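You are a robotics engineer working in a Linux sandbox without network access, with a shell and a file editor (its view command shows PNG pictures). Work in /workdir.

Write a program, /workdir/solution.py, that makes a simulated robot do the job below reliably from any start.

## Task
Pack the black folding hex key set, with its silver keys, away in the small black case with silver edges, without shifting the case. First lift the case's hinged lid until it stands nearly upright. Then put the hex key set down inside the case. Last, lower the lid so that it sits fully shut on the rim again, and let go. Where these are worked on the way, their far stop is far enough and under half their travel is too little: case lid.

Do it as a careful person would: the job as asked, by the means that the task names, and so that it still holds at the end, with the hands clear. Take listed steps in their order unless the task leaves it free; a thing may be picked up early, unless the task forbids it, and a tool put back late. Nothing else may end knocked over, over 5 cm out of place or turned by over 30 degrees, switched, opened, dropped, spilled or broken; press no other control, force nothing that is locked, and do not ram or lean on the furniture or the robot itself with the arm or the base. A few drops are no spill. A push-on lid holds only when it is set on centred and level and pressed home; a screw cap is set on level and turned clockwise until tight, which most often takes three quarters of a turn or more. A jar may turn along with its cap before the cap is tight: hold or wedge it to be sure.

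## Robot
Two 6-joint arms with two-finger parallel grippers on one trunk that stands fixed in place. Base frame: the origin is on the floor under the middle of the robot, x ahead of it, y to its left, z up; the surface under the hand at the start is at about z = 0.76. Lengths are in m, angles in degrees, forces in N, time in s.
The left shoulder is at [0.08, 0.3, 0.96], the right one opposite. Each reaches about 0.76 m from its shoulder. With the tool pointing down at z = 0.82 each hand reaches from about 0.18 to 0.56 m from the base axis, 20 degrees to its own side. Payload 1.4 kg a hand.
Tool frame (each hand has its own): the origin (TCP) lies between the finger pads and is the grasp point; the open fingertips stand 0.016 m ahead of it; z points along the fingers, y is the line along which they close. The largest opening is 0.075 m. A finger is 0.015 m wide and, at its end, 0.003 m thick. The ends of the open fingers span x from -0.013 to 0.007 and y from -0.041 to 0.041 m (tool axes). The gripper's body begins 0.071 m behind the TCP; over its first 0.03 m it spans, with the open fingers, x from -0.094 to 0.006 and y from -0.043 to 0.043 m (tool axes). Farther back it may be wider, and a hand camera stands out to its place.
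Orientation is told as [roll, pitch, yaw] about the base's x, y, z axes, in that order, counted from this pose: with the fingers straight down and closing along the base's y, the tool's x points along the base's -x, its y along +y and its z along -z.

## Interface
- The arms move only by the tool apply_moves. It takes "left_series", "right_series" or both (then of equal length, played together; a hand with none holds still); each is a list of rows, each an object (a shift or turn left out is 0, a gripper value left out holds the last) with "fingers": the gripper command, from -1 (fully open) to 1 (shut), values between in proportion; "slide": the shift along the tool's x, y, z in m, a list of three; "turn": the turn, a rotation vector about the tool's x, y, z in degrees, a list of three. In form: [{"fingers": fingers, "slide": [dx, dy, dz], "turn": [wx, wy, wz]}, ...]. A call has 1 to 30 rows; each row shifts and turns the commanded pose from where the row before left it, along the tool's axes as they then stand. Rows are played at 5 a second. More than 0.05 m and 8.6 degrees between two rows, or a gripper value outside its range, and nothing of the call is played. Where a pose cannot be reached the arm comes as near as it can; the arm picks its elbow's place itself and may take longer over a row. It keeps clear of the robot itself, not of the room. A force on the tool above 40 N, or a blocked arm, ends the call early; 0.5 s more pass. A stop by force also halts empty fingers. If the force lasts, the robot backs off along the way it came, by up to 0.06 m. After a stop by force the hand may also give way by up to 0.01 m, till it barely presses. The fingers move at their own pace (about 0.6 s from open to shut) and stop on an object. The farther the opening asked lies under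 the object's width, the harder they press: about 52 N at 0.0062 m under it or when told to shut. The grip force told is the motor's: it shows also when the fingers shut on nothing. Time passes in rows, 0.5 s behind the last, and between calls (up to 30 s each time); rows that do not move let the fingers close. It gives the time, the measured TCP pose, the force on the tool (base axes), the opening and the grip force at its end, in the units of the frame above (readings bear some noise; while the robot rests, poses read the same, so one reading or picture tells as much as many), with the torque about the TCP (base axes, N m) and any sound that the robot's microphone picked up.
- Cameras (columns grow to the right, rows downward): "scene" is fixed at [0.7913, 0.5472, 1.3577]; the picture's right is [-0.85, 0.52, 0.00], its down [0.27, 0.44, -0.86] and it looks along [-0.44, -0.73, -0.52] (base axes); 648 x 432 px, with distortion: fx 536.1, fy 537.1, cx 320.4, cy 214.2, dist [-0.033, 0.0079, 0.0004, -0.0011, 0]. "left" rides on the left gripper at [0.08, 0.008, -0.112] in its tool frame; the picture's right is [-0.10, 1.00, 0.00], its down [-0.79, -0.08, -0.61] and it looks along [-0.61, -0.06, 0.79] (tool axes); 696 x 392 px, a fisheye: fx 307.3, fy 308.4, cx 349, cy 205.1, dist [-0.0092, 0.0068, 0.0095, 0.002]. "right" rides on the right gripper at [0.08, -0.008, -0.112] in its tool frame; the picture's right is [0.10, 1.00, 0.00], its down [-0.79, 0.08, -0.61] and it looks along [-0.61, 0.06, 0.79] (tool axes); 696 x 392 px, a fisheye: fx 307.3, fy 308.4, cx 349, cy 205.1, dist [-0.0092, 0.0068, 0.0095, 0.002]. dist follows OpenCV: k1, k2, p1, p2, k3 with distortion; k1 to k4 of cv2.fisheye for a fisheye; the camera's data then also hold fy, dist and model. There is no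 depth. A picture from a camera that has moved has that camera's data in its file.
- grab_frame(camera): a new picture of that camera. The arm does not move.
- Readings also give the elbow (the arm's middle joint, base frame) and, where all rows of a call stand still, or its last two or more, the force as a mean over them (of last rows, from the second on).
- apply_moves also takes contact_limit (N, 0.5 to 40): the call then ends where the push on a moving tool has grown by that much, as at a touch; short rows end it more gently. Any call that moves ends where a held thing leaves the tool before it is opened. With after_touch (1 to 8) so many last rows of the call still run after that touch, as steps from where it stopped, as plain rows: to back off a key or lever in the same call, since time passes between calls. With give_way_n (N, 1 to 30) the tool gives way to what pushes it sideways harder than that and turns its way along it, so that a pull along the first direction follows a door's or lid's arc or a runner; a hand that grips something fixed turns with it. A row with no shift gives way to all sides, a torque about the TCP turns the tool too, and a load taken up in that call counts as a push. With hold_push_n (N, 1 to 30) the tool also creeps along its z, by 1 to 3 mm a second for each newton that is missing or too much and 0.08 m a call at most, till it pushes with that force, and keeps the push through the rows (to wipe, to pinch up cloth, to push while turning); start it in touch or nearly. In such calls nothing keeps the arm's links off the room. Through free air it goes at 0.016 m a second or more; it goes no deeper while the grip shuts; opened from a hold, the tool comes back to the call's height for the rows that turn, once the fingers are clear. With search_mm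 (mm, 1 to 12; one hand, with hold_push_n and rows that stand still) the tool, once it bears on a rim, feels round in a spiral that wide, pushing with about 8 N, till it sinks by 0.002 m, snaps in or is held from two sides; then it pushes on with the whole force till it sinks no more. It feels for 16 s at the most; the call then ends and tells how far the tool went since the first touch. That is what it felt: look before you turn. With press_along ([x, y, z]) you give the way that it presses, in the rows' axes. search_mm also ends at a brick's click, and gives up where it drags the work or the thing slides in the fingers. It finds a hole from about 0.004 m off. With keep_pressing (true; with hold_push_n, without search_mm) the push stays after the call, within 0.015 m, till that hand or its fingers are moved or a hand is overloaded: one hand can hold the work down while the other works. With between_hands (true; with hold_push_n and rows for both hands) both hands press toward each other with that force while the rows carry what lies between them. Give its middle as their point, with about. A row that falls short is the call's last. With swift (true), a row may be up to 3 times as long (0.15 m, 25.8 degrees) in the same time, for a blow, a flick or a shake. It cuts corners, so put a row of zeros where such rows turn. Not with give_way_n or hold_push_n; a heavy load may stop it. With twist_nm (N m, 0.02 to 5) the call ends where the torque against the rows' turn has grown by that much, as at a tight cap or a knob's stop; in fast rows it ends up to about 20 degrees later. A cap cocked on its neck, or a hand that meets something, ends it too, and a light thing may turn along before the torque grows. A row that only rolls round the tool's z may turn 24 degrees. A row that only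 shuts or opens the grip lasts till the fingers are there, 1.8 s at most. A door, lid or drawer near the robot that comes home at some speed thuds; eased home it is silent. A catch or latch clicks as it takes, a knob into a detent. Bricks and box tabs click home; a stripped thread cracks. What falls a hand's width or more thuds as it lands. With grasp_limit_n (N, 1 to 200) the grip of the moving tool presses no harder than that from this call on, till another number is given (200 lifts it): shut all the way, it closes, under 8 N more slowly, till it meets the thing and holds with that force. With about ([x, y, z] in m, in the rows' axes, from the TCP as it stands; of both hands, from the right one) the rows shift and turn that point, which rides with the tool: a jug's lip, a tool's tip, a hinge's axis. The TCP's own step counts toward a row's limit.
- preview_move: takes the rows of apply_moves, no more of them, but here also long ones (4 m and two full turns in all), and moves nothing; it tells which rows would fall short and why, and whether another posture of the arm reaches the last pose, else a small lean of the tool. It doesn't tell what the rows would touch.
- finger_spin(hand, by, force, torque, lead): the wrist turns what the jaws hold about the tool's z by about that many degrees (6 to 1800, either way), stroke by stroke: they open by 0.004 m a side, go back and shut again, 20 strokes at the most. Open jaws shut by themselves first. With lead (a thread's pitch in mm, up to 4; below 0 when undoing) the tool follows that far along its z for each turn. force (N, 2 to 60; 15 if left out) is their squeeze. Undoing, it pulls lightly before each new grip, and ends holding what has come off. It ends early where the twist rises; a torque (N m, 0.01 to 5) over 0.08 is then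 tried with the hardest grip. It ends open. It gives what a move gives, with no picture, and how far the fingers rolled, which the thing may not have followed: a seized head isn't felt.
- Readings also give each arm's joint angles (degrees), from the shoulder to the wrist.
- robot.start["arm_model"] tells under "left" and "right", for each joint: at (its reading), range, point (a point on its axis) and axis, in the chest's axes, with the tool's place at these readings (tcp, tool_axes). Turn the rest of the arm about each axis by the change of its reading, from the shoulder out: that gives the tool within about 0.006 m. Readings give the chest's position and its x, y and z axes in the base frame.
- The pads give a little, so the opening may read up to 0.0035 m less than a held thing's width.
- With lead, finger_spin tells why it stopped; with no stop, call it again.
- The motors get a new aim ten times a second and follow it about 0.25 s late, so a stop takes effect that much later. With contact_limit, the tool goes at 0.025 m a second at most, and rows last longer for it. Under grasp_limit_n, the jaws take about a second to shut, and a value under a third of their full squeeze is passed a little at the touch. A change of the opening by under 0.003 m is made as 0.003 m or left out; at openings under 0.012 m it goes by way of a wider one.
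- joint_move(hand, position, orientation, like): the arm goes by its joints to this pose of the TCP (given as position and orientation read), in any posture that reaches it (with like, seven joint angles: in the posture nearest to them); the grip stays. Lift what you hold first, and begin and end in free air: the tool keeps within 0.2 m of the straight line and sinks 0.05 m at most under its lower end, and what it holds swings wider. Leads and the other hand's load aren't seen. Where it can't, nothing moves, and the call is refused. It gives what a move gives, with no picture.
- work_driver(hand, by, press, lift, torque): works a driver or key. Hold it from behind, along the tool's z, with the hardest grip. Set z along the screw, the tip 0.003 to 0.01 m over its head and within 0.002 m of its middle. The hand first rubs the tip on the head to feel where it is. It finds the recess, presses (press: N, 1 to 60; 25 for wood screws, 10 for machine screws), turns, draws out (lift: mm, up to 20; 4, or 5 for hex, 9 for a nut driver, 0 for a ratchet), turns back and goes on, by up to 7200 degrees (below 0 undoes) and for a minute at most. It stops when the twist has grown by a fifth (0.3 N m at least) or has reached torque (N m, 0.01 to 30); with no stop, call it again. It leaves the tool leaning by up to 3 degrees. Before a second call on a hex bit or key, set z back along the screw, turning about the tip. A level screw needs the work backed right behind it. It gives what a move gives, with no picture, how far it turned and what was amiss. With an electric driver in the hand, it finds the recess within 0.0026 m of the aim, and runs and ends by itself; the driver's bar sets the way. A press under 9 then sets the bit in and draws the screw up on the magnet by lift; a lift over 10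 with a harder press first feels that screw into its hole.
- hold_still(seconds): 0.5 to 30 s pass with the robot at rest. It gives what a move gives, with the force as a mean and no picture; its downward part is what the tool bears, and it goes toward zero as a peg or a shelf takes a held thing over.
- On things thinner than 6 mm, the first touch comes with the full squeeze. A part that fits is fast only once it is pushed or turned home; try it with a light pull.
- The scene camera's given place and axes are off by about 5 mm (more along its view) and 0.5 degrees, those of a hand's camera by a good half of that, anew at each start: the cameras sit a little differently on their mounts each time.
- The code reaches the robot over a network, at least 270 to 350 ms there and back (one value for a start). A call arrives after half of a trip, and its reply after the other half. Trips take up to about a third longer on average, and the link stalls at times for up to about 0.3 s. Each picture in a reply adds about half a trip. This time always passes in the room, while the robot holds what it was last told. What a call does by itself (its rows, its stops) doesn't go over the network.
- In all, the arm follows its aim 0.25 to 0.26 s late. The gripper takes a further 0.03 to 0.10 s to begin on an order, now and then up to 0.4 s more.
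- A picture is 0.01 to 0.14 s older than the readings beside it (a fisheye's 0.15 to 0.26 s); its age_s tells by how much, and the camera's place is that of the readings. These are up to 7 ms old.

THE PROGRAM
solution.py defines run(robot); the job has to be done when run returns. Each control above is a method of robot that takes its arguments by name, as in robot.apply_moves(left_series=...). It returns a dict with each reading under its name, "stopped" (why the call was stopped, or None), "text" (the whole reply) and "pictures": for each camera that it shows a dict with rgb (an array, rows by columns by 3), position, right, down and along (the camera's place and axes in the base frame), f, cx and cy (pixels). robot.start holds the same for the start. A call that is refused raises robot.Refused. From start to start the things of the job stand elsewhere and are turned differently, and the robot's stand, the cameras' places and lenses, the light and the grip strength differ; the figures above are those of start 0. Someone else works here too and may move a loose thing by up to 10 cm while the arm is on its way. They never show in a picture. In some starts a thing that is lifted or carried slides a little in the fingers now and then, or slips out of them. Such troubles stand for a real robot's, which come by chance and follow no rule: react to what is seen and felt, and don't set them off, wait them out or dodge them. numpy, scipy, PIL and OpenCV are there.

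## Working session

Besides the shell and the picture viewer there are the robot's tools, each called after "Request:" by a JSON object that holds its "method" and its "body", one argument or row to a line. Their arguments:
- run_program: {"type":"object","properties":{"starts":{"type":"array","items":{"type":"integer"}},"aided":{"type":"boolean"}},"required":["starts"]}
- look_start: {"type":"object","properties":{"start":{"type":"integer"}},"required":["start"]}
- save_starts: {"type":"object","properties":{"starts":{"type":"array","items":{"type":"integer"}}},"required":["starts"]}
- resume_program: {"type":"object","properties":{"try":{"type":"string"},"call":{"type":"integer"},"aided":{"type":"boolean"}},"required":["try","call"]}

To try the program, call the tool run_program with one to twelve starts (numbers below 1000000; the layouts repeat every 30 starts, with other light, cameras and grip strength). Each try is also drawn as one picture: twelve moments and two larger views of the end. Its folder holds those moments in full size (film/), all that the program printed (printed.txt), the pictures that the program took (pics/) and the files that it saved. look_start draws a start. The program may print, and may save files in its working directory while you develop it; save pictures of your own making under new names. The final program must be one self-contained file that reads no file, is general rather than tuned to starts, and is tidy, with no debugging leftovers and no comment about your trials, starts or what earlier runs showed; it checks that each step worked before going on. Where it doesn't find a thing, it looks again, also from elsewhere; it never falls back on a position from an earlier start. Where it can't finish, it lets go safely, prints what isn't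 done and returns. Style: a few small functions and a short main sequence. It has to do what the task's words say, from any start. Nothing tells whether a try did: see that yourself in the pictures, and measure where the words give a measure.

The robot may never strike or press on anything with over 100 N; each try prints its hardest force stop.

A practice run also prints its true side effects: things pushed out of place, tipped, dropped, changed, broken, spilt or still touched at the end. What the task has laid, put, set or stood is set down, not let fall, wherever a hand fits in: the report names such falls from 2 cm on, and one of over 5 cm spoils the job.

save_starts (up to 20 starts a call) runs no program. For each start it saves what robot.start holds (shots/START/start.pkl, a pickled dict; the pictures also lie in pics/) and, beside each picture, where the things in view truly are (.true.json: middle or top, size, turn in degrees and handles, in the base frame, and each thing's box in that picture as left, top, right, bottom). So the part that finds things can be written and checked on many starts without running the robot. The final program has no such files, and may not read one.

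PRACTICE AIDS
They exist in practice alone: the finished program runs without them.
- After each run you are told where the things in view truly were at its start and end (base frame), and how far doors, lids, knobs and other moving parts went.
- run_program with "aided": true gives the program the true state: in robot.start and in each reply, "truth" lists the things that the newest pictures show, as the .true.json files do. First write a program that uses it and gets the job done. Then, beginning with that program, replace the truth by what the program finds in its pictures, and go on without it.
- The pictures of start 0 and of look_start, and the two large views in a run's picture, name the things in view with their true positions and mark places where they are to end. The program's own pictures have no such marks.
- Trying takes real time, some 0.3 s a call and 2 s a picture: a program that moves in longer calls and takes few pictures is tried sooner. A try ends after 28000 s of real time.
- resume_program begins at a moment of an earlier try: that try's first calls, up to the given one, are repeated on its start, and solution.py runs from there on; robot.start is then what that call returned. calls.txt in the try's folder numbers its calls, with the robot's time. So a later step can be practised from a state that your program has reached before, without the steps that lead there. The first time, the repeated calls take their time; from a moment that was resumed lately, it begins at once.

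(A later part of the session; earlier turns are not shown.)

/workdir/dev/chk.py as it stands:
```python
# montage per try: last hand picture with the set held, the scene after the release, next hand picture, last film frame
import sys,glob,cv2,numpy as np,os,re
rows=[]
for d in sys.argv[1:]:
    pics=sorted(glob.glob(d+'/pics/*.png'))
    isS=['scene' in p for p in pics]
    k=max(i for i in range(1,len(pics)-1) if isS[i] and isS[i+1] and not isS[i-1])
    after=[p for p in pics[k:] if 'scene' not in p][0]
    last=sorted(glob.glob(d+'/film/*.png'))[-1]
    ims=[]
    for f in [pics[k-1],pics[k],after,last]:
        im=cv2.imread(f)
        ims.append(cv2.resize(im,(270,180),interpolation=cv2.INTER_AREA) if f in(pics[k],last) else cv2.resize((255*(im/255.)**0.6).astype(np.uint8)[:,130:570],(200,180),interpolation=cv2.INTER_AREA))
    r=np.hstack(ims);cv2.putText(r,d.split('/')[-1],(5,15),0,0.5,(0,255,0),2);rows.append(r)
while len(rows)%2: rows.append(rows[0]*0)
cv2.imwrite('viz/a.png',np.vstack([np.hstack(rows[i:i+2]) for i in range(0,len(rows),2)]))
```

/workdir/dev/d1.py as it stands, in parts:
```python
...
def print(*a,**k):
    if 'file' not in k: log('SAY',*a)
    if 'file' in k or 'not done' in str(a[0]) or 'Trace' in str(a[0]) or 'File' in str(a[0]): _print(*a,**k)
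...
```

View /workdir/viz/a.png

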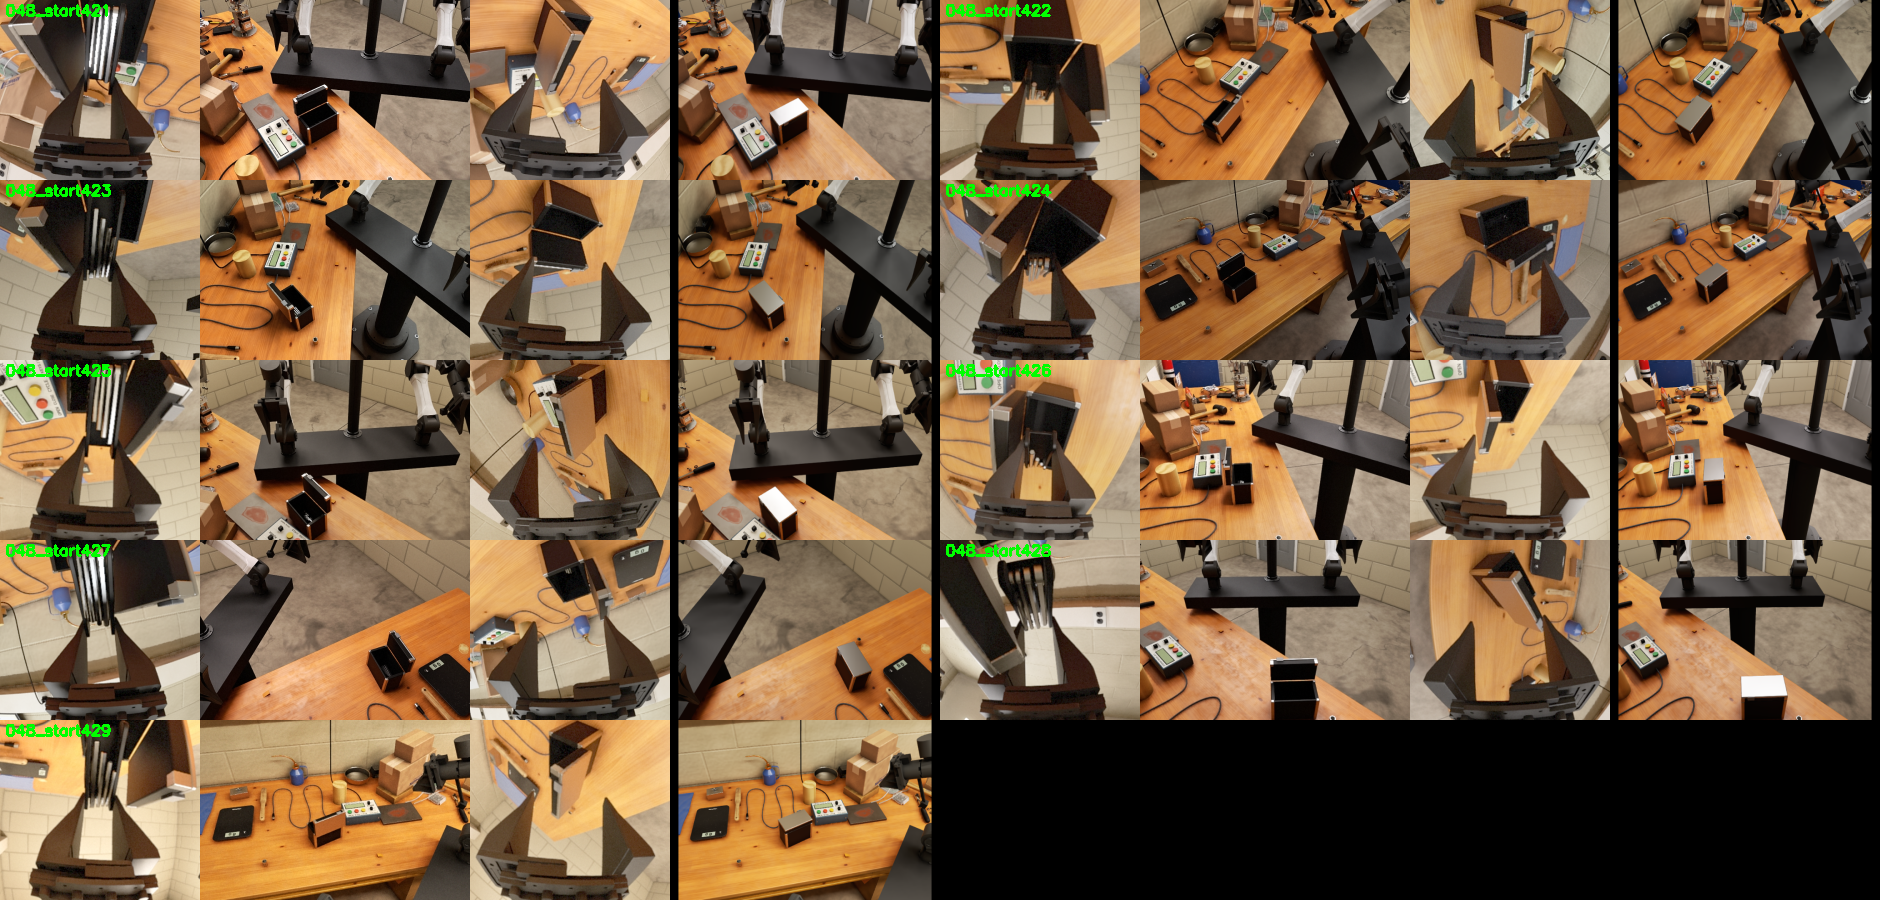

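View /workdir/viz/b.png

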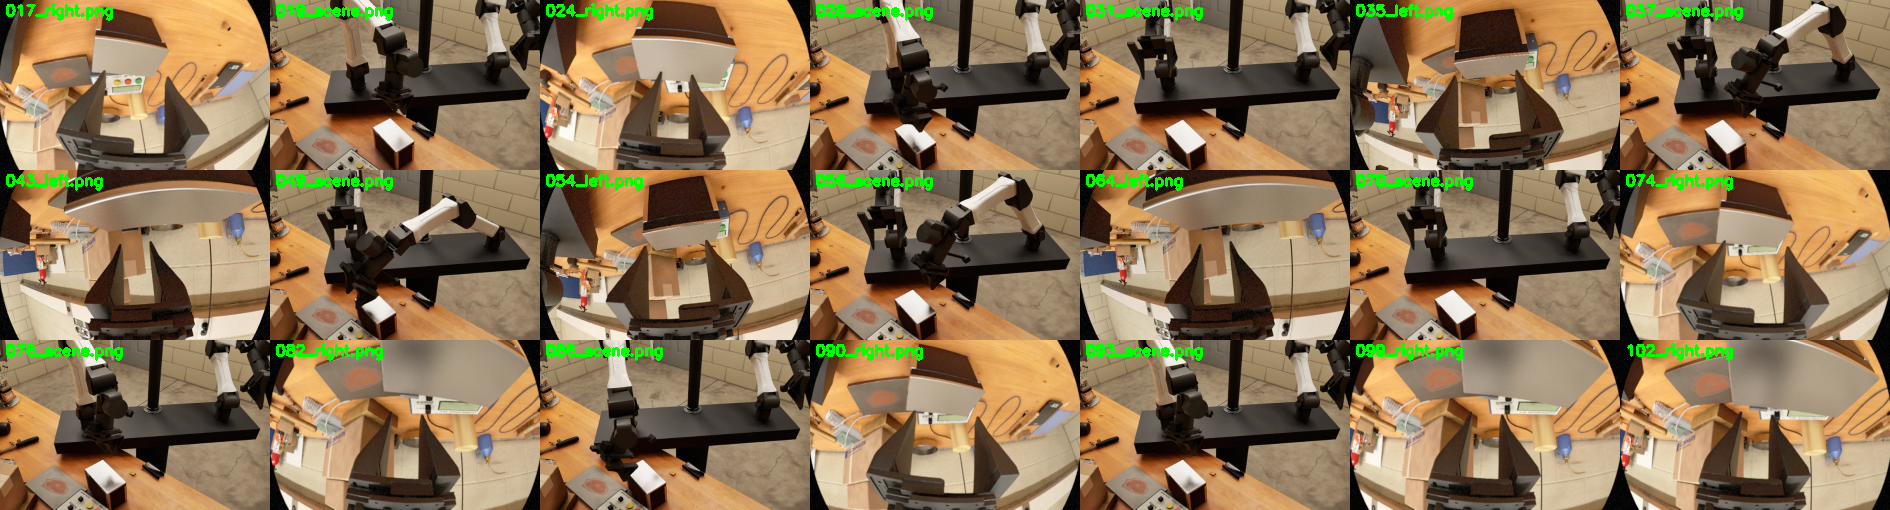

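```bash
cd /workdir; cmp solution.py dev/old/046/final.py && echo same; python3 - <<'E'
import ast,re,collections
s=open('solution.py').read();t=ast.parse(s)
words=collections.Counter(re.findall(r'[A-Za-z_]\w*',s))
defs=set()
for n in ast.walk(t):
    if isinstance(n,(ast.FunctionDef,ast.ClassDef)): defs.add(n.name)
    if isinstance(n,ast.Name) and isinstance(n.ctx,ast.Store): defs.add(n.id)
    if isinstance(n,ast.Attribute) and isinstance(n.ctx,ast.Store): defs.add(n.attr)
    if isinstance(n,ast.alias): defs.add((n.asname or n.name).split('.')[-1])
print('once:',[d for d in defs if words[d]<2])
for f in ast.walk(t):
    if isinstance(f,ast.FunctionDef):
        st={n.id for n in ast.walk(f) if isinstance(n,ast.Name) and isinstance(n.ctx,ast.Store)}|{a.arg for a in f.args.args}
        ld={n.id for n in ast.walk(f) if isinstance(n,ast.Name) and isinstance(n.ctx,ast.Load)}
        u=st-ld-{'_','self'}
        if u: print(f.name,u)
stores={n.attr for n in ast.walk(t) if isinstance(n,ast.Attribute) and isinstance(n.ctx,ast.Store)}
loads={n.attr for n in ast.walk(t) if isinstance(n,ast.Attribute) and isinstance(n.ctx,ast.Load)}
print('attrs never read',stores-loads)
print('max line',max(map(len,s.split('\n'))),'longest fn',sorted(((f.end_lineno-f.lineno+1,f.name) for f in ast.walk(t) if isinstance(f,ast.FunctionDef)),reverse=True)[:5])
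E
grep -n -i -E "open\(|pickle|truth|debug|imwrite|trial|earlier|start [0-9]|TODO|print\(" solution.py
```

```text
same
once: ['run']
attrs never read set()
max line 156 longest fn [(35, 'turn_lid'), (29, 'search'), (29, 'lower_keys'), (28, 'plan_view'), (26, 'look')]
1245:            print(f'{task}: {setback}')
1262:        print('not done:', ', '.join(step[0] for step in steps))
```

Request:
{"method": "run_program", "body": {
  "starts": [604,605,608,609,616,617,619,620,623,628]
}}

```text
start 604: the program ran to its end; ended at 496 s after 216 calls; force stops 0; side effects: none; picture: runs/049_start604/film.png
truly, at the start (base frame, m): case lid middle [0.608, -0.055, 0.861], turned to -0.0 degrees (shut 0.0, open 88.0); folding hex key set middle [0.611, 0.184, 0.77], turned 64.0 degrees; instrument case middle [0.608, -0.055, 0.805], turned -127.0 degrees; mode switch middle [0.455, -0.351, 0.823], slid to 0.0 (shut 0.0, open 0.016); cycle key middle [0.482, -0.321, 0.82], slid to -0.0 (shut 0.0, open 0.003); close key middle [0.506, -0.298, 0.82], slid to -0.0 (shut 0.0, open 0.003); driver power switch middle [0.485, -0.38, 0.823], slid to 0.0 (shut 0.0, open 0.016); claw driver middle [0.502, -0.332, 0.788], turned -135.0 degrees; open key middle [0.529, -0.274, 0.82], slid to -0.0 (shut 0.0, open 0.003); steel base plate middle [0.354, -0.456, 0.766], turned -135.0 degrees; printed wedge middle [0.312, -0.169, 0.764], turned -135.0 degrees; thinnest hex key middle [0.609, 0.201, 0.782], turned to 17.0 degrees (shut 0.0, open 180.0); thin hex key middle [0.612, 0.196, 0.782], turned to 13.0 degrees (shut 0.0, open 180.0); thick hex key middle [0.615, 0.19, 0.781], turned to 9.0 degrees (shut 0.0, open 180.0); wooden test cylinder middle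 [0.654, -0.378, 0.815], turned -135.0 degrees; thickest hex key middle [0.619, 0.184, 0.779], turned to 3.8 degrees (shut 0.0, open 180.0)
truly, at the end (base frame, m): case lid middle [0.607, -0.054, 0.861], turned to -0.0 degrees (shut 0.0, open 88.0); folding hex key set middle [0.616, -0.059, 0.775], turned -125.0 degrees; instrument case middle [0.607, -0.054, 0.805], turned -126.0 degrees; mode switch middle [0.455, -0.351, 0.823], slid to 0.0 (shut 0.0, open 0.016); cycle key middle [0.482, -0.321, 0.82], slid to -0.0 (shut 0.0, open 0.003); driver power switch middle [0.485, -0.38, 0.823], slid to 0.0 (shut 0.0, open 0.016); close key middle [0.506, -0.298, 0.82], slid to -0.0 (shut 0.0, open 0.003); printed wedge middle [0.312, -0.169, 0.764], turned -135.0 degrees; open key middle [0.529, -0.274, 0.82], slid to -0.0 (shut 0.0, open 0.003); steel base plate middle [0.354, -0.456, 0.766], turned -135.0 degrees; claw driver middle [0.502, -0.332, 0.788], turned -135.0 degrees; plain carton middle [0.413, -0.694, 1.02], turned -107.0 degrees; wooden test cylinder middle [0.654, -0.378, 0.815], turned -135.0 degrees; supply carton middle [0.423, -0.689, 0.894], turned -107.0 degrees; flat mailer middle [0.439, -0.612, 0.781], turned -107.0 degrees
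truly, parts that move: case lid turns from 0 (shut) to 88 (open) degrees: -0 at the start, -0 to 88 on the way, -0 at the end; mode switch slides from 0 (shut) to 16 (open) mm: 0 at the start, 0 to 0 on the way, 0 at the end; cycle key slides from 0 (shut) to 3 (open) mm: -0 at the start, -0 to -0 on the way, -0 at the end; close key slides from 0 (shut) to 3 (open) mm: -0 at the start, -0 to -0 on the way, -0 at the end; driver power switch slides from 0 (shut) to 16 (open) mm: 0 at the start, 0 to 0 on the way, 0 at the end; open key slides from 0 (shut) to 3 (open) mm: -0 at the start, -0 to -0 on the way, -0 at the end; thinnest hex key turns from 0 (shut) to 180 (open) degrees: 17 at the start, 16.7 to 17 on the way, 16.7 at the end; thin hex key turns from 0 (shut) to 180 (open) degrees: 13 at the start, 12.4 to 13 on the way, 12.4 at the end

start 605: the program ran to its end; ended at 401 s after 172 calls; force stops 0; side effects: none; picture: runs/049_start605/film.png
truly, at the start (base frame, m): case lid middle [0.366, -0.174, 0.861], turned to -0.0 degrees (shut 0.0, open 88.0); folding hex key set middle [0.274, -0.051, 0.77], turned -145.0 degrees; instrument case middle [0.366, -0.173, 0.805], turned 32.0 degrees; mode switch middle [0.42, -0.315, 0.823], slid to 0.0 (shut 0.0, open 0.016); cycle key middle [0.447, -0.286, 0.82], slid to -0.0 (shut 0.0, open 0.003); driver power switch middle [0.45, -0.345, 0.823], slid to 0.0 (shut 0.0, open 0.016); close key middle [0.47, -0.262, 0.82], slid to -0.0 (shut 0.0, open 0.003); claw driver middle [0.467, -0.297, 0.788], turned -135.0 degrees; open key middle [0.494, -0.239, 0.82], slid to -0.0 (shut 0.0, open 0.003); steel base plate middle [0.319, -0.421, 0.766], turned -135.0 degrees; wooden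 test cylinder middle [0.619, -0.343, 0.815], turned -135.0 degrees; printed wedge middle [0.276, -0.134, 0.764], turned -135.0 degrees; thinnest hex key middle [0.267, -0.067, 0.782], turned to 17.0 degrees (shut 0.0, open 180.0); socket middle [0.558, 0.091, 0.774], turned -135.0 degrees; thin hex key middle [0.268, -0.061, 0.782], turned to 13.0 degrees (shut 0.0, open 180.0); flat mailer middle [0.403, -0.576, 0.781], turned -107.0 degrees
truly, at the end (base frame, m): case lid middle [0.365, -0.176, 0.861], turned to -0.0 degrees (shut 0.0, open 88.0); instrument case middle [0.365, -0.176, 0.805], turned 33.0 degrees; mode switch middle [0.42, -0.315, 0.823], slid to 0.0 (shut 0.0, open 0.016); cycle key middle [0.447, -0.286, 0.82], slid to -0.0 (shut 0.0, open 0.003); driver power switch middle [0.45, -0.345, 0.823], slid to 0.0 (shut 0.0, open 0.016); close key middle [0.47, -0.262, 0.82], slid to -0.0 (shut 0.0, open 0.003); open key middle [0.494, -0.239, 0.82], slid to -0.0 (shut 0.0, open 0.003); steel base plate middle [0.319, -0.421, 0.766], turned -135.0 degrees; claw driver middle [0.467, -0.297, 0.788], turned -135.0 degrees; printed wedge middle [0.276, -0.134, 0.764], turned -135.0 degrees; plain carton middle [0.378, -0.658, 1.02], turned -107.0 degrees; supply carton middle [0.388, -0.654, 0.894], turned -107.0 degrees; flat mailer middle [0.403, -0.576, 0.781], turned -107.0 degrees; wooden test cylinder middle [0.619, -0.343, 0.815], turned -135.0 degrees; driver mains cord middle [0.667, -0.416, 0.917]
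truly, parts that move: case lid turns from 0 (shut) to 88 (open) degrees: -0 at the start, -0 to 88 on the way, -0 at the end; mode switch slides from 0 (shut) to 16 (open) mm: 0 at the start, 0 to 0 on the way, 0 at the end; cycle key slides from 0 (shut) to 3 (open) mm: -0 at the start, -0 to -0 on the way, -0 at the end; driver power switch slides from 0 (shut) to 16 (open) mm: 0 at the start, 0 to 0 on the way, 0 at the end; close key slides from 0 (shut) to 3 (open) mm: -0 at the start, -0 to -0 on the way, -0 at the end; open key slides from 0 (shut) to 3 (open) mm: -0 at the start, -0 to -0 on the way, -0 at the end; thinnest hex key turns from 0 (shut) to 180 (open) degrees: 17 at the start, 16.7 to 17 on the way, 16.7 at the end; thin hex key turns from 0 (shut) to 180 (open) degrees: 13 at the start, 12.4 to 13 on the way, 12.4 at the end

start 608: the program ran to its end; ended at 462 s after 184 calls; force stops 0; side effects: none; picture: runs/049_start608/film.png
truly, at the start (base frame, m): case lid middle [0.728, 0.059, 0.861], turned to -0.0 degrees (shut 0.0, open 88.0); folding hex key set middle [0.554, -0.016, 0.77], turned 95.0 degrees; instrument case middle [0.728, 0.059, 0.805], turned 93.0 degrees; cycle key middle [0.482, -0.392, 0.82], slid to -0.0 (shut 0.0, open 0.003); mode switch middle [0.455, -0.421, 0.823], slid to 0.0 (shut 0.0, open 0.016); open key middle [0.529, -0.345, 0.82], slid to -0.0 (shut 0.0, open 0.003); printed wedge middle [0.312, -0.24, 0.764], turned -135.0 degrees; claw driver middle [0.502, -0.403, 0.788], turned -135.0 degrees; driver power switch middle [0.485, -0.451, 0.823], slid to 0.0 (shut 0.0, open 0.016); steel base plate middle [0.354, -0.527, 0.766], turned -135.0 degrees; wooden test cylinder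 middle [0.654, -0.449, 0.815], turned -135.0 degrees; thin hex key middle [0.549, -0.005, 0.782], turned to 13.0 degrees (shut 0.0, open 180.0); thick hex key middle [0.555, -0.008, 0.781], turned to 9.0 degrees (shut 0.0, open 180.0); thinnest hex key middle [0.544, -0.002, 0.782], turned to 17.0 degrees (shut 0.0, open 180.0); thickest hex key middle [0.561, -0.011, 0.779], turned to 3.8 degrees (shut 0.0, open 180.0); driver mains cord middle [0.702, -0.522, 0.917]
truly, at the end (base frame, m): case lid middle [0.715, 0.062, 0.861], turned to -0.0 degrees (shut 0.0, open 88.0); instrument case middle [0.715, 0.062, 0.805], turned 88.0 degrees; printed wedge middle [0.312, -0.24, 0.764], turned -135.0 degrees; mode switch middle [0.455, -0.421, 0.823], slid to 0.0 (shut 0.0, open 0.016); cycle key middle [0.482, -0.392, 0.82], slid to -0.0 (shut 0.0, open 0.003); close key middle [0.506, -0.368, 0.82], slid to -0.0 (shut 0.0, open 0.003); driver power switch middle [0.485, -0.451, 0.823], slid to 0.0 (shut 0.0, open 0.016); open key middle [0.529, -0.345, 0.82], slid to -0.0 (shut 0.0, open 0.003); claw driver middle [0.502, -0.403, 0.788], turned -135.0 degrees; steel base plate middle [0.354, -0.527, 0.766], turned -135.0 degrees
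truly, parts that move: case lid turns from 0 (shut) to 88 (open) degrees: -0 at the start, -0 to 87 on the way, -0 at the end; cycle key slides from 0 (shut) to 3 (open) mm: -0 at the start, -0 to -0 on the way, -0 at the end; mode switch slides from 0 (shut) to 16 (open) mm: 0 at the start, 0 to 0 on the way, 0 at the end; open key slides from 0 (shut) to 3 (open) mm: -0 at the start, -0 to -0 on the way, -0 at the end; driver power switch slides from 0 (shut) to 16 (open) mm: 0 at the start, 0 to 0 on the way, 0 at the end; thin hex key turns from 0 (shut) to 180 (open) degrees: 13 at the start, 12.5 to 13 on the way, 12.5 at the end; thick hex key turns from 0 (shut) to 180 (open) degrees: 9 at the start, 7.2 to 9 on the way, 7.2 at the end; thinnest hex key turns from 0 (shut) to 180 (open) degrees: 17 at the start, 16.4 to 17 on the way, 16.4 at the end
opening the lid: stopped in row 5 (left hand): the held thing left the tool; the commanded pose is now the measured one

start 609: the program ran to its end; ended at 574 s after 225 calls; force stops 0; side effects: none; picture: runs/049_start609/film.png
truly, at the start (base frame, m): case lid middle [0.611, -0.161, 0.861], turned to -0.0 degrees (shut 0.0, open 88.0); folding hex key set middle [0.663, 0.037, 0.77], turned -45.0 degrees; instrument case middle [0.611, -0.161, 0.805], turned 67.0 degrees; mode switch middle [0.491, -0.386, 0.823], slid to 0.0 (shut 0.0, open 0.016); cycle key middle [0.518, -0.356, 0.82], slid to -0.0 (shut 0.0, open 0.003); close key middle [0.541, -0.333, 0.82], slid to -0.0 (shut 0.0, open 0.003); printed wedge middle [0.347, -0.204, 0.764], turned -135.0 degrees; driver power switch middle [0.52, -0.416, 0.823], slid to 0.0 (shut 0.0, open 0.016); open key middle [0.564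, -0.31, 0.82], slid to -0.0 (shut 0.0, open 0.003); claw driver middle [0.537, -0.368, 0.788], turned -135.0 degrees; steel base plate middle [0.39, -0.491, 0.766], turned -135.0 degrees; wooden test cylinder middle [0.689, -0.414, 0.815], turned -135.0 degrees; flat mailer middle [0.474, -0.647, 0.781], turned -107.0 degrees; socket middle [0.708, 0.1, 0.774], turned -135.0 degrees; driver mains cord middle [0.737, -0.487, 0.917]; thickest hex key middle [0.661, 0.029, 0.779], turned to 3.8 degrees (shut 0.0, open 180.0)
truly, at the end (base frame, m): case lid middle [0.605, -0.162, 0.861], turned to -0.0 degrees (shut 0.0, open 88.0); folding hex key set middle [0.607, -0.168, 0.775], turned -121.0 degrees; instrument case middle [0.605, -0.162, 0.805], turned 64.0 degrees; mode switch middle [0.491, -0.386, 0.823], slid to 0.0 (shut 0.0, open 0.016); printed wedge middle [0.347, -0.204, 0.764], turned -135.0 degrees; cycle key middle [0.518, -0.356, 0.82], slid to -0.0 (shut 0.0, open 0.003); close key middle [0.541, -0.333, 0.82], slid to -0.0 (shut 0.0, open 0.003); driver power switch middle [0.52, -0.416, 0.823], slid to 0.0 (shut 0.0, open 0.016); open key middle [0.564, -0.31, 0.82], slid to -0.0 (shut 0.0, open 0.003); steel base plate middle [0.39, -0.491, 0.766], turned -135.0 degrees; claw driver middle [0.537, -0.368, 0.788], turned -135.0 degrees; thinnest hex key middle [0.607, -0.186, 0.787], turned to 16.5 degrees (shut 0.0, open 180.0); thin hex key middle [0.605, -0.18, 0.786], turned to 12.2 degrees (shut 0.0, open 180.0); thick hex key middle [0.602, -0.174, 0.785], turned to 6.5 degrees (shut 0.0, open 180.0)
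truly, parts that move: case lid turns from 0 (shut) to 88 (open) degrees: -0 at the start, -0 to 88 on the way, -0 at the end; mode switch slides from 0 (shut) to 16 (open) mm: 0 at the start, 0 to 0 on the way, 0 at the end; cycle key slides from 0 (shut) to 3 (open) mm: -0 at the start, -0 to -0 on the way, -0 at the end; close key slides from 0 (shut) to 3 (open) mm: -0 at the start, -0 to -0 on the way, -0 at the end; driver power switch slides from 0 (shut) to 16 (open) mm: 0 at the start, 0 to 0 on the way, 0 at the end; open key slides from 0 (shut) to 3 (open) mm: -0 at the start, -0 to -0 on the way, -0 at the end; thickest hex key turns from 0 (shut) to 180 (open) degrees: 3.8 at the start, 0 to 3.8 on the way, -0 at the end; thick hex key turns from 0 (shut) to 180 (open) degrees: 9 at the start, 6.5 to 9 on the way, 6.5 at the end
opening the lid: stopped in row 13 (right hand): the held thing left the tool; the commanded pose is now the measured one
putting the hex key set in: the hex key set was not clearly seen from close by

start 616: the program ran to its end; ended at 390 s after 173 calls; force stops 0; side effects: none; picture: runs/049_start616/film.png
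truly, at the start (base frame, m): case lid middle [0.442, -0.029, 0.861], turned to -0.0 degrees (shut 0.0, open 88.0); folding hex key set middle [0.308, -0.088, 0.77], turned -167.0 degrees; instrument case middle [0.442, -0.029, 0.805], turned -71.0 degrees; cycle key middle [0.412, -0.321, 0.82], slid to -0.0 (shut 0.0, open 0.003); close key middle [0.435, -0.298, 0.82], slid to -0.0 (shut 0.0, open 0.003); mode switch middle [0.385, -0.351, 0.823], slid to 0.0 (shut 0.0, open 0.016); open key middle [0.458, -0.274, 0.82], slid to -0.0 (shut 0.0, open 0.003); driver power switch middle [0.414, -0.38, 0.823], slid to 0.0 (shut 0.0, open 0.016); claw driver middle [0.431, -0.332, 0.788], turned -135.0 degrees; wooden test cylinder middle [0.583, -0.378, 0.815], turned -135.0 degrees; steel base plate middle [0.284, -0.456, 0.766], turned -135.0 degrees; printed wedge middle [0.241, -0.169, 0.764], turned -135.0 degrees; thinnest hex key middle [0.295, -0.1, 0.782], turned to 17.0 degrees (shut 0.0, open 180.0); thin hex key middle [0.298, -0.095, 0.782], turned to 13.0 degrees (shut 0.0, open 180.0); thick hex key middle [0.3, -0.089, 0.781], turned to 9.0 degrees (shut 0.0, open 180.0); thickest hex key middle [0.302, -0.082, 0.779], turned to 3.8 degrees (shut 0.0, open 180.0)
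truly, at the end (base frame, m): case lid middle [0.44, -0.029, 0.861], turned to -0.0 degrees (shut 0.0, open 88.0); instrument case middle [0.44, -0.029, 0.805], turned -71.0 degrees; mode switch middle [0.385, -0.351, 0.823], slid to 0.0 (shut 0.0, open 0.016); cycle key middle [0.412, -0.321, 0.82], slid to -0.0 (shut 0.0, open 0.003); driver power switch middle [0.414, -0.38, 0.823], slid to 0.0 (shut 0.0, open 0.016); close key middle [0.435, -0.298, 0.82], slid to -0.0 (shut 0.0, open 0.003); open key middle [0.458, -0.274, 0.82], slid to -0.0 (shut 0.0, open 0.003); claw driver middle [0.431, -0.332, 0.788], turned -135.0 degrees; printed wedge middle [0.241, -0.169, 0.764], turned -135.0 degrees; steel base plate middle [0.284, -0.456, 0.766], turned -135.0 degrees; plain carton middle [0.342, -0.694, 1.02], turned -107.0 degrees; wooden test cylinder middle [0.583, -0.378, 0.815], turned -135.0 degrees; driver mains cord middle [0.631, -0.451, 0.917]; supply carton middle [0.352, -0.689, 0.894], turned -107.0 degrees; flat mailer middle [0.368, -0.612, 0.781], turned -107.0 degrees
truly, parts that move: case lid turns from 0 (shut) to 88 (open) degrees: -0 at the start, -0 to 88 on the way, -0 at the end; cycle key slides from 0 (shut) to 3 (open) mm: -0 at the start, -0 to -0 on the way, -0 at the end; close key slides from 0 (shut) to 3 (open) mm: -0 at the start, -0 to -0 on the way, -0 at the end; mode switch slides from 0 (shut) to 16 (open) mm: 0 at the start, 0 to 0 on the way, 0 at the end; open key slides from 0 (shut) to 3 (open) mm: -0 at the start, -0 to -0 on the way, -0 at the end; driver power switch slides from 0 (shut) to 16 (open) mm: 0 at the start, 0 to 0 on the way, 0 at the end; thinnest hex key turns from 0 (shut) to 180 (open) degrees: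 17 at the start, 16.6 to 17 on the way, 16.6 at the end; thin hex key turns from 0 (shut) to 180 (open) degrees: 13 at the start, 12.1 to 13 on the way, 12.1 at the end
opening the lid: stopped in row 6 (right hand): the held thing left the tool; the commanded pose is now the measured one

start 617: the program ran to its end; ended at 511 s after 216 calls; force stops 0; side effects: none; picture: runs/049_start617/film.png
truly, at the start (base frame, m): case lid middle [0.706, 0.033, 0.861], turned to -0.0 degrees (shut 0.0, open 88.0); folding hex key set middle [0.602, 0.121, 0.77], turned -87.0 degrees; instrument case middle [0.706, 0.033, 0.805], turned -102.0 degrees; mode switch middle [0.491, -0.386, 0.823], slid to 0.0 (shut 0.0, open 0.016); cycle key middle [0.518, -0.356, 0.82], slid to -0.0 (shut 0.0, open 0.003); close key middle [0.541, -0.333, 0.82], slid to -0.0 (shut 0.0, open 0.003); printed wedge middle [0.347, -0.204, 0.764], turned -135.0 degrees; open key middle [0.564, -0.31, 0.82], slid to -0.0 (shut 0.0, open 0.003); driver power switch middle [0.52, -0.416, 0.823], slid to 0.0 (shut 0.0, open 0.016); claw driver middle [0.537, -0.368, 0.788], turned -135.0 degrees; steel base plate middle [0.39, -0.491, 0.766], turned -135.0 degrees; thickest hex key middle [0.595, 0.117, 0.779], turned to 3.8 degrees (shut 0.0, open 180.0); thick hex key middle [0.601, 0.113, 0.781], turned to 9.0 degrees (shut 0.0, open 180.0); thin hex key middle [0.607, 0.11, 0.782], turned to 13.0 degrees (shut 0.0, open 180.0); thinnest hex key middle [0.611, 0.107, 0.782], turned to 17.0 degrees (shut 0.0, open 180.0); wooden test cylinder middle [0.689, -0.414, 0.815], turned -135.0 degrees
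truly, at the end (base frame, m): case lid middle [0.708, 0.033, 0.861], turned to -0.0 degrees (shut 0.0, open 88.0); instrument case middle [0.708, 0.033, 0.805], turned -103.0 degrees; mode switch middle [0.491, -0.386, 0.823], slid to 0.0 (shut 0.0, open 0.016); printed wedge middle [0.347, -0.204, 0.764], turned -135.0 degrees; cycle key middle [0.518, -0.356, 0.82], slid to -0.0 (shut 0.0, open 0.003); close key middle [0.541, -0.333, 0.82], slid to -0.0 (shut 0.0, open 0.003); driver power switch middle [0.52, -0.416, 0.823], slid to 0.0 (shut 0.0, open 0.016); open key middle [0.564, -0.31, 0.82], slid to -0.0 (shut 0.0, open 0.003); steel base plate middle [0.39, -0.491, 0.766], turned -135.0 degrees; claw driver middle [0.537, -0.368, 0.788], turned -135.0 degrees
truly, parts that move: case lid turns from 0 (shut) to 88 (open) degrees: -0 at the start, -0 to 88 on the way, -0 at the end; mode switch slides from 0 (shut) to 16 (open) mm: 0 at the start, 0 to 0 on the way, 0 at the end; cycle key slides from 0 (shut) to 3 (open) mm: -0 at the start, -0 to -0 on the way, -0 at the end; close key slides from 0 (shut) to 3 (open) mm: -0 at the start, -0 to -0 on the way, -0 at the end; open key slides from 0 (shut) to 3 (open) mm: -0 at the start, -0 to -0 on the way, -0 at the end; driver power switch slides from 0 (shut) to 16 (open) mm: 0 at the start, 0 to 0 on the way, 0 at the end; thickest hex key turns from 0 (shut) to 180 (open) degrees: 3.8 at the start, -0 to 3.8 on the way, -0 at the end; thick hex key turns from 0 (shut) to 180 (open) degrees: 9 at the start, 6.9 to 9 on the way, 6.9 at the end

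start 619: the program ran to its end; ended at 447 s after 188 calls; force stops 0; side effects: none; picture: runs/049_start619/film.png
truly, at the start (base frame, m): case lid middle [0.601, -0.072, 0.861], turned to -0.0 degrees (shut 0.0, open 88.0); folding hex key set middle [0.398, -0.009, 0.77], turned 1.0 degrees; instrument case middle [0.601, -0.072, 0.805], turned 28.0 degrees; mode switch middle [0.455, -0.351, 0.823], slid to 0.0 (shut 0.0, open 0.016); cycle key middle [0.482, -0.321, 0.82], slid to -0.0 (shut 0.0, open 0.003); close key middle [0.506, -0.298, 0.82], slid to -0.0 (shut 0.0, open 0.003); claw driver middle [0.502, -0.332, 0.788], turned -135.0 degrees; open key middle [0.529, -0.274, 0.82], slid to -0.0 (shut 0.0, open 0.003); steel base plate middle [0.354, -0.456, 0.766], turned -135.0 degrees; printed wedge middle [0.312, -0.169, 0.764], turned -135.0 degrees; wooden test cylinder middle [0.654, -0.378, 0.815], turned -135.0 degrees; thickest hex key middle [0.402, -0.016, 0.779], turned to 3.8 degrees (shut 0.0, open 180.0); thick hex key middle [0.406, -0.01, 0.781], turned to 9.0 degrees (shut 0.0, open 180.0); thin hex key middle [0.409, -0.004, 0.782], turned to 13.0 degrees (shut 0.0, open 180.0); thinnest hex key middle [0.413, 0.0, 0.782], turned to 17.0 degrees (shut 0.0, open 180.0); flat mailer middle [0.439, -0.612, 0.781], turned -107.0 degrees
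truly, at the end (base frame, m): case lid middle [0.599, -0.074, 0.861], turned to -0.0 degrees (shut 0.0, open 88.0); instrument case middle [0.599, -0.073, 0.805], turned 26.0 degrees; mode switch middle [0.455, -0.351, 0.823], slid to 0.0 (shut 0.0, open 0.016); cycle key middle [0.482, -0.321, 0.82], slid to -0.0 (shut 0.0, open 0.003); driver power switch middle [0.485, -0.38, 0.823], slid to 0.0 (shut 0.0, open 0.016); close key middle [0.506, -0.298, 0.82], slid to -0.0 (shut 0.0, open 0.003); printed wedge middle [0.312, -0.169, 0.764], turned -135.0 degrees; open key middle [0.529, -0.274, 0.82], slid to -0.0 (shut 0.0, open 0.003); steel base plate middle [0.354, -0.456, 0.766], turned -135.0 degrees; claw driver middle [0.502, -0.332, 0.788], turned -135.0 degrees; plain carton middle [0.413, -0.694, 1.02], turned -107.0 degrees
truly, parts that move: case lid turns from 0 (shut) to 88 (open) degrees: -0 at the start, -0 to 88 on the way, -0 at the end; mode switch slides from 0 (shut) to 16 (open) mm: 0 at the start, 0 to 0 on the way, 0 at the end; cycle key slides from 0 (shut) to 3 (open) mm: -0 at the start, -0 to -0 on the way, -0 at the end; close key slides from 0 (shut) to 3 (open) mm: -0 at the start, -0 to -0 on the way, -0 at the end; open key slides from 0 (shut) to 3 (open) mm: -0 at the start, -0 to -0 on the way, -0 at the end; thickest hex key turns from 0 (shut) to 180 (open) degrees: 3.8 at the start, 0.1 to 3.8 on the way, 0.1 at the end; thick hex key turns from 0 (shut) to 180 (open) degrees: 9 at the start, 7.5 to 9 on the way, 7.5 at the end; thin hex key turns from 0 (shut) to 180 (open) degrees: 13 at the start, 12.5 to 13 on the way, 12.5 at the end
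opening the lid: the case was not clearly seen from close by
opening the lid: stopped in row 6 (left hand): the held thing left the tool; the commanded pose is now the measured one

start 620: the program ran to its end; ended at 447 s after 183 calls; force stops 0; side effects: none; picture: runs/049_start620/film.png
truly, at the start (base frame, m): case lid middle [0.682, 0.116, 0.861], turned to -0.0 degrees (shut 0.0, open 88.0); folding hex key set middle [0.501, 0.076, 0.77], turned 6.0 degrees; instrument case middle [0.682, 0.117, 0.805], turned 62.0 degrees; mode switch middle [0.42, -0.315, 0.823], slid to 0.0 (shut 0.0, open 0.016); cycle key middle [0.447, -0.286, 0.82], slid to -0.0 (shut 0.0, open 0.003); driver power switch middle [0.45, -0.345, 0.823], slid to 0.0 (shut 0.0, open 0.016); close key middle [0.47, -0.262, 0.82], slid to -0.0 (shut 0.0, open 0.003); claw driver middle [0.467, -0.297, 0.788], turned -135.0 degrees; open key middle [0.494, -0.239, 0.82], slid to -0.0 (shut 0.0, open 0.003); steel base plate middle [0.319, -0.421, 0.766], turned -135.0 degrees; wooden test cylinder middle [0.619, -0.343, 0.815], turned -135.0 degrees; printed wedge middle [0.276, -0.134, 0.764], turned -135.0 degrees; thinnest hex key middle [0.515, 0.086, 0.782], turned to 17.0 degrees (shut 0.0, open 180.0); thin hex key middle [0.512, 0.081, 0.782], turned to 13.0 degrees (shut 0.0, open 180.0); thick hex key middle [0.509, 0.076, 0.781], turned to 9.0 degrees (shut 0.0, open 180.0); thickest hex key middle [0.506, 0.069, 0.779], turned to 3.8 degrees (shut 0.0, open 180.0)
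truly, at the end (base frame, m): case lid middle [0.673, 0.123, 0.861], turned to -0.0 degrees (shut 0.0, open 88.0); instrument case middle [0.673, 0.123, 0.805], turned 58.0 degrees; mode switch middle [0.42, -0.315, 0.823], slid to 0.0 (shut 0.0, open 0.016); cycle key middle [0.447, -0.286, 0.82], slid to -0.0 (shut 0.0, open 0.003); driver power switch middle [0.45, -0.345, 0.823], slid to 0.0 (shut 0.0, open 0.016); close key middle [0.47, -0.262, 0.82], slid to -0.0 (shut 0.0, open 0.003); open key middle [0.494, -0.239, 0.82], slid to -0.0 (shut 0.0, open 0.003); steel base plate middle [0.319, -0.421, 0.766], turned -135.0 degrees; claw driver middle [0.467, -0.297, 0.788], turned -135.0 degrees; printed wedge middle [0.276, -0.134, 0.764], turned -135.0 degrees; plain carton middle [0.378, -0.658, 1.02], turned -107.0 degrees; supply carton middle [0.388, -0.654, 0.894], turned -107.0 degrees; flat mailer middle [0.403, -0.576, 0.781], turned -107.0 degrees; wooden test cylinder middle [0.619, -0.343, 0.815], turned -135.0 degrees; driver mains cord middle [0.667, -0.416, 0.917]
truly, parts that move: case lid turns from 0 (shut) to 88 (open) degrees: -0 at the start, -0 to 84.9 on the way, -0 at the end; mode switch slides from 0 (shut) to 16 (open) mm: 0 at the start, 0 to 0 on the way, 0 at the end; cycle key slides from 0 (shut) to 3 (open) mm: -0 at the start, -0 to -0 on the way, -0 at the end; driver power switch slides from 0 (shut) to 16 (open) mm: 0 at the start, 0 to 0 on the way, 0 at the end; close key slides from 0 (shut) to 3 (open) mm: -0 at the start, -0 to -0 on the way, -0 at the end; open key slides from 0 (shut) to 3 (open) mm: -0 at the start, -0 to -0 on the way, -0 at the end; thinnest hex key turns from 0 (shut) to 180 (open) degrees: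 17 at the start, 11.9 to 17 on the way, 11.9 at the end; thin hex key turns from 0 (shut) to 180 (open) degrees: 13 at the start, 11.5 to 13 on the way, 11.5 at the end
opening the lid: stopped in row 5 (left hand): the held thing left the tool; the commanded pose is now the measured one

start 623: the program ran to its end; ended at 487 s after 187 calls; force stops 0; side effects: none; picture: runs/049_start623/film.png
truly, at the start (base frame, m): case lid middle [0.73, 0.079, 0.861], turned to -0.0 degrees (shut 0.0, open 88.0); folding hex key set middle [0.653, 0.165, 0.77], turned 42.0 degrees; instrument case middle [0.73, 0.079, 0.805], turned 60.0 degrees; mode switch middle [0.455, -0.351, 0.823], slid to 0.0 (shut 0.0, open 0.016); cycle key middle [0.482, -0.321, 0.82], slid to -0.0 (shut 0.0, open 0.003); close key middle [0.506, -0.298, 0.82], slid to -0.0 (shut 0.0, open 0.003); driver power switch middle [0.485, -0.38, 0.823], slid to 0.0 (shut 0.0, open 0.016); claw driver middle [0.502, -0.332, 0.788], turned -135.0 degrees; open key middle [0.529, -0.274, 0.82], slid to -0.0 (shut 0.0, open 0.003); printed wedge middle [0.312, -0.169, 0.764], turned -135.0 degrees; steel base plate middle [0.354, -0.456, 0.766], turned -135.0 degrees; wooden test cylinder middle [0.654, -0.378, 0.815], turned -135.0 degrees; thinnest hex key middle [0.658, 0.181, 0.782], turned to 17.0 degrees (shut 0.0, open 180.0); thin hex key middle [0.658, 0.176, 0.782], turned to 13.0 degrees (shut 0.0, open 180.0); thick hex key middle [0.659, 0.169, 0.781], turned to 9.0 degrees (shut 0.0, open 180.0); thickest hex key middle [0.66, 0.162, 0.779], turned to 3.8 degrees (shut 0.0, open 180.0)
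truly, at the end (base frame, m): case lid middle [0.718, 0.075, 0.861], turned to -0.0 degrees (shut 0.0, open 88.0); instrument case middle [0.718, 0.075, 0.805], turned 57.0 degrees; mode switch middle [0.455, -0.351, 0.823], slid to 0.0 (shut 0.0, open 0.016); cycle key middle [0.482, -0.321, 0.82], slid to -0.0 (shut 0.0, open 0.003); driver power switch middle [0.485, -0.38, 0.823], slid to 0.0 (shut 0.0, open 0.016); close key middle [0.506, -0.298, 0.82], slid to -0.0 (shut 0.0, open 0.003); printed wedge middle [0.312, -0.169, 0.764], turned -135.0 degrees; open key middle [0.529, -0.274, 0.82], slid to -0.0 (shut 0.0, open 0.003); steel base plate middle [0.354, -0.456, 0.766], turned -135.0 degrees; claw driver middle [0.502, -0.332, 0.788], turned -135.0 degrees; plain carton middle [0.413, -0.694, 1.02], turned -107.0 degrees; supply carton middle [0.423, -0.689, 0.894], turned -107.0 degrees
truly, parts that move: case lid turns from 0 (shut) to 88 (open) degrees: -0 at the start, -0 to 88 on the way, -0 at the end; mode switch slides from 0 (shut) to 16 (open) mm: 0 at the start, 0 to 0 on the way, 0 at the end; cycle key slides from 0 (shut) to 3 (open) mm: -0 at the start, -0 to -0 on the way, -0 at the end; close key slides from 0 (shut) to 3 (open) mm: -0 at the start, -0 to -0 on the way, -0 at the end; driver power switch slides from 0 (shut) to 16 (open) mm: 0 at the start, 0 to 0 on the way, 0 at the end; open key slides from 0 (shut) to 3 (open) mm: -0 at the start, -0 to -0 on the way, -0 at the end; thinnest hex key turns from 0 (shut) to 180 (open) degrees: 17 at the start, 16.9 to 17.4 on the way, 17.4 at the end; thin hex key turns from 0 (shut) to 180 (open) degrees: 13 at the start, 12.9 to 13.5 on the way, 13.5 at the end
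opening the lid: stopped in row 9 (left hand): the held thing left the tool; the commanded pose is now the measured one

start 628: the program ran to its end; ended at 471 s after 184 calls; force stops 0; side effects: none; picture: runs/049_start628/film.png
truly, at the start (base frame, m): case lid middle [0.677, 0.029, 0.861], turned to -0.0 degrees (shut 0.0, open 88.0); folding hex key set middle [0.718, 0.211, 0.77], turned -73.0 degrees; instrument case middle [0.677, 0.029, 0.805], turned 39.0 degrees; mode switch middle [0.491, -0.386, 0.823], slid to 0.0 (shut 0.0, open 0.016); cycle key middle [0.518, -0.356, 0.82], slid to -0.0 (shut 0.0, open 0.003); close key middle [0.541, -0.333, 0.82], slid to -0.0 (shut 0.0, open 0.003); printed wedge middle [0.347, -0.204, 0.764], turned -135.0 degrees; open key middle [0.564, -0.31, 0.82], slid to -0.0 (shut 0.0, open 0.003); driver power switch middle [0.52, -0.416, 0.823], slid to 0.0 (shut 0.0, open 0.016); claw driver middle [0.537, -0.368, 0.788], turned -135.0 degrees; steel base plate middle [0.39, -0.491, 0.766], turned -135.0 degrees; wooden test cylinder middle [0.689, -0.414, 0.815], turned -135.0 degrees; thickest hex key middle [0.713, 0.205, 0.779], turned to 3.8 degrees (shut 0.0, open 180.0); thick hex key middle [0.72, 0.203, 0.781], turned to 9.0 degrees (shut 0.0, open 180.0); thin hex key middle [0.726, 0.201, 0.782], turned to 13.0 degrees (shut 0.0, open 180.0); thinnest hex key middle [0.731, 0.199, 0.782], turned to 17.0 degrees (shut 0.0, open 180.0)
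truly, at the end (base frame, m): case lid middle [0.671, 0.028, 0.861], turned to -0.0 degrees (shut 0.0, open 88.0); instrument case middle [0.671, 0.028, 0.805], turned 37.0 degrees; printed wedge middle [0.347, -0.204, 0.764], turned -135.0 degrees; mode switch middle [0.491, -0.386, 0.823], slid to 0.0 (shut 0.0, open 0.016); cycle key middle [0.518, -0.356, 0.82], slid to -0.0 (shut 0.0, open 0.003); close key middle [0.541, -0.333, 0.82], slid to -0.0 (shut 0.0, open 0.003); driver power switch middle [0.52, -0.416, 0.823], slid to 0.0 (shut 0.0, open 0.016); open key middle [0.564, -0.31, 0.82], slid to -0.0 (shut 0.0, open 0.003); steel base plate middle [0.39, -0.491, 0.766], turned -135.0 degrees; claw driver middle [0.537, -0.368, 0.788], turned -135.0 degrees
truly, parts that move: case lid turns from 0 (shut) to 88 (open) degrees: -0 at the start, -0 to 87.3 on the way, -0 at the end; mode switch slides from 0 (shut) to 16 (open) mm: 0 at the start, 0 to 0 on the way, 0 at the end; cycle key slides from 0 (shut) to 3 (open) mm: -0 at the start, -0 to -0 on the way, -0 at the end; close key slides from 0 (shut) to 3 (open) mm: -0 at the start, -0 to -0 on the way, -0 at the end; open key slides from 0 (shut) to 3 (open) mm: -0 at the start, -0 to -0 on the way, -0 at the end; driver power switch slides from 0 (shut) to 16 (open) mm: 0 at the start, 0 to 0 on the way, 0 at the end; thickest hex key turns from 0 (shut) to 180 (open) degrees: 3.8 at the start, -0 to 3.8 on the way, -0 at the end; thick hex key turns from 0 (shut) to 180 (open) degrees: 9 at the start, 5 to 9 on the way, 5 at the end
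opening the lid: stopped in row 1 (left hand): the held thing left the tool; the commanded pose is now the measured one
putting the hex key set in: stopped (left hand): the arm was blocked (forearm on something outside); the commanded pose is now the measured one
```

```bash
cd /workdir
python3 dev/chk.py runs/049_start6{04,05,08,09,16,17,19,20,23,28}
python3 - <<'E'
import cv2,numpy as np,glob
fs=sorted(glob.glob('/workdir/runs/049_start628/pics/*.png'))
fs=[f for f in fs if 78<int(f.split('/')[-1][:3])<185]
print(len(fs))
ims=[]
for f in fs:
    im=cv2.imread(f)
    if 'scene' not in f: im=(255*(im/255.)**0.6).astype(np.uint8)
    im=cv2.resize(im,(270,170),interpolation=cv2.INTER_AREA);cv2.putText(im,f.split('/')[-1],(5,15),0,0.5,(0,255,0),2);ims.append(im)
while len(ims)%7: ims.append(ims[0]*0)
cv2.imwrite('/workdir/viz/b.png',np.vstack([np.hstack(ims[i:i+7]) for i in range(0,len(ims),7)]))
E
sed -n 75,160p runs/049_start628/calls.txt | awk '{printf "%s:%s:%s ",$1,$2,substr($4,1,1)}'; grep -l -i "blocked" runs/*/printed.txt runs/*/log.txt
```

```text
25
75:226.4:j 76:228.2:h 77:228.5:g 78:230.4:a 79:230.7:g 80:239.1:j 81:240.9:h 82:241.2:g 83:244.1:a 84:245.9:h 85:246.2:g 86:249.6:a 87:251.4:h 88:251.7:g 89:258.5:a 90:260.2:a 91:262.2:h 92:265.1:a 93:265.4:g 94:274.0:j 95:275.3:j 96:276.9:j 97:278.6:h 98:280.5:h 99:280.8:g 100:282.0:g 101:290.8:j 102:292.8:j 103:293.8:j 104:295.7:h 105:296.0:g 106:298.8:h 107:299.1:g 108:300.4:g 109:309.0:j 110:310.3:j 111:311.4:j 112:312.6:a 113:313.8:a 114:315.6:h 115:315.9:g 116:317.9:h 117:318.2:g 118:321.5:a 119:322.5:a 120:324.3:h 121:324.6:g 122:327.3:h 123:327.6:g 124:330.6:a 125:331.6:a 126:333.4:h 127:333.8:g 128:336.5:h 129:336.8:g 130:339.5:a 131:340.5:a 132:341.5:a 133:342.5:a 134:344.2:a 135:345.6:a 136:347.3:a 137:348.3:a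 138:350.9:a 139:352.3:j 140:354.5:j 141:354.8:g 142:372.9:a 143:373.2:g 144:382.3:j 145:384.1:h 146:384.4:g 147:392.1:a 148:392.4:g 149:400.9:j 150:402.0:j 151:404.0:a 152:405.8:h 153:406.1:g 154:409.3:a 155:411.1:h 156:411.4:g 157:414.6:a 158:415.6:a 159:417.4:a 160:419.4:a runs/015_start8/printed.txt
runs/039_start319/printed.txt
runs/049_start628/printed.txt
runs/015_start8/log.txt
runs/025_start38/log.txt
runs/033_start128/log.txt
```

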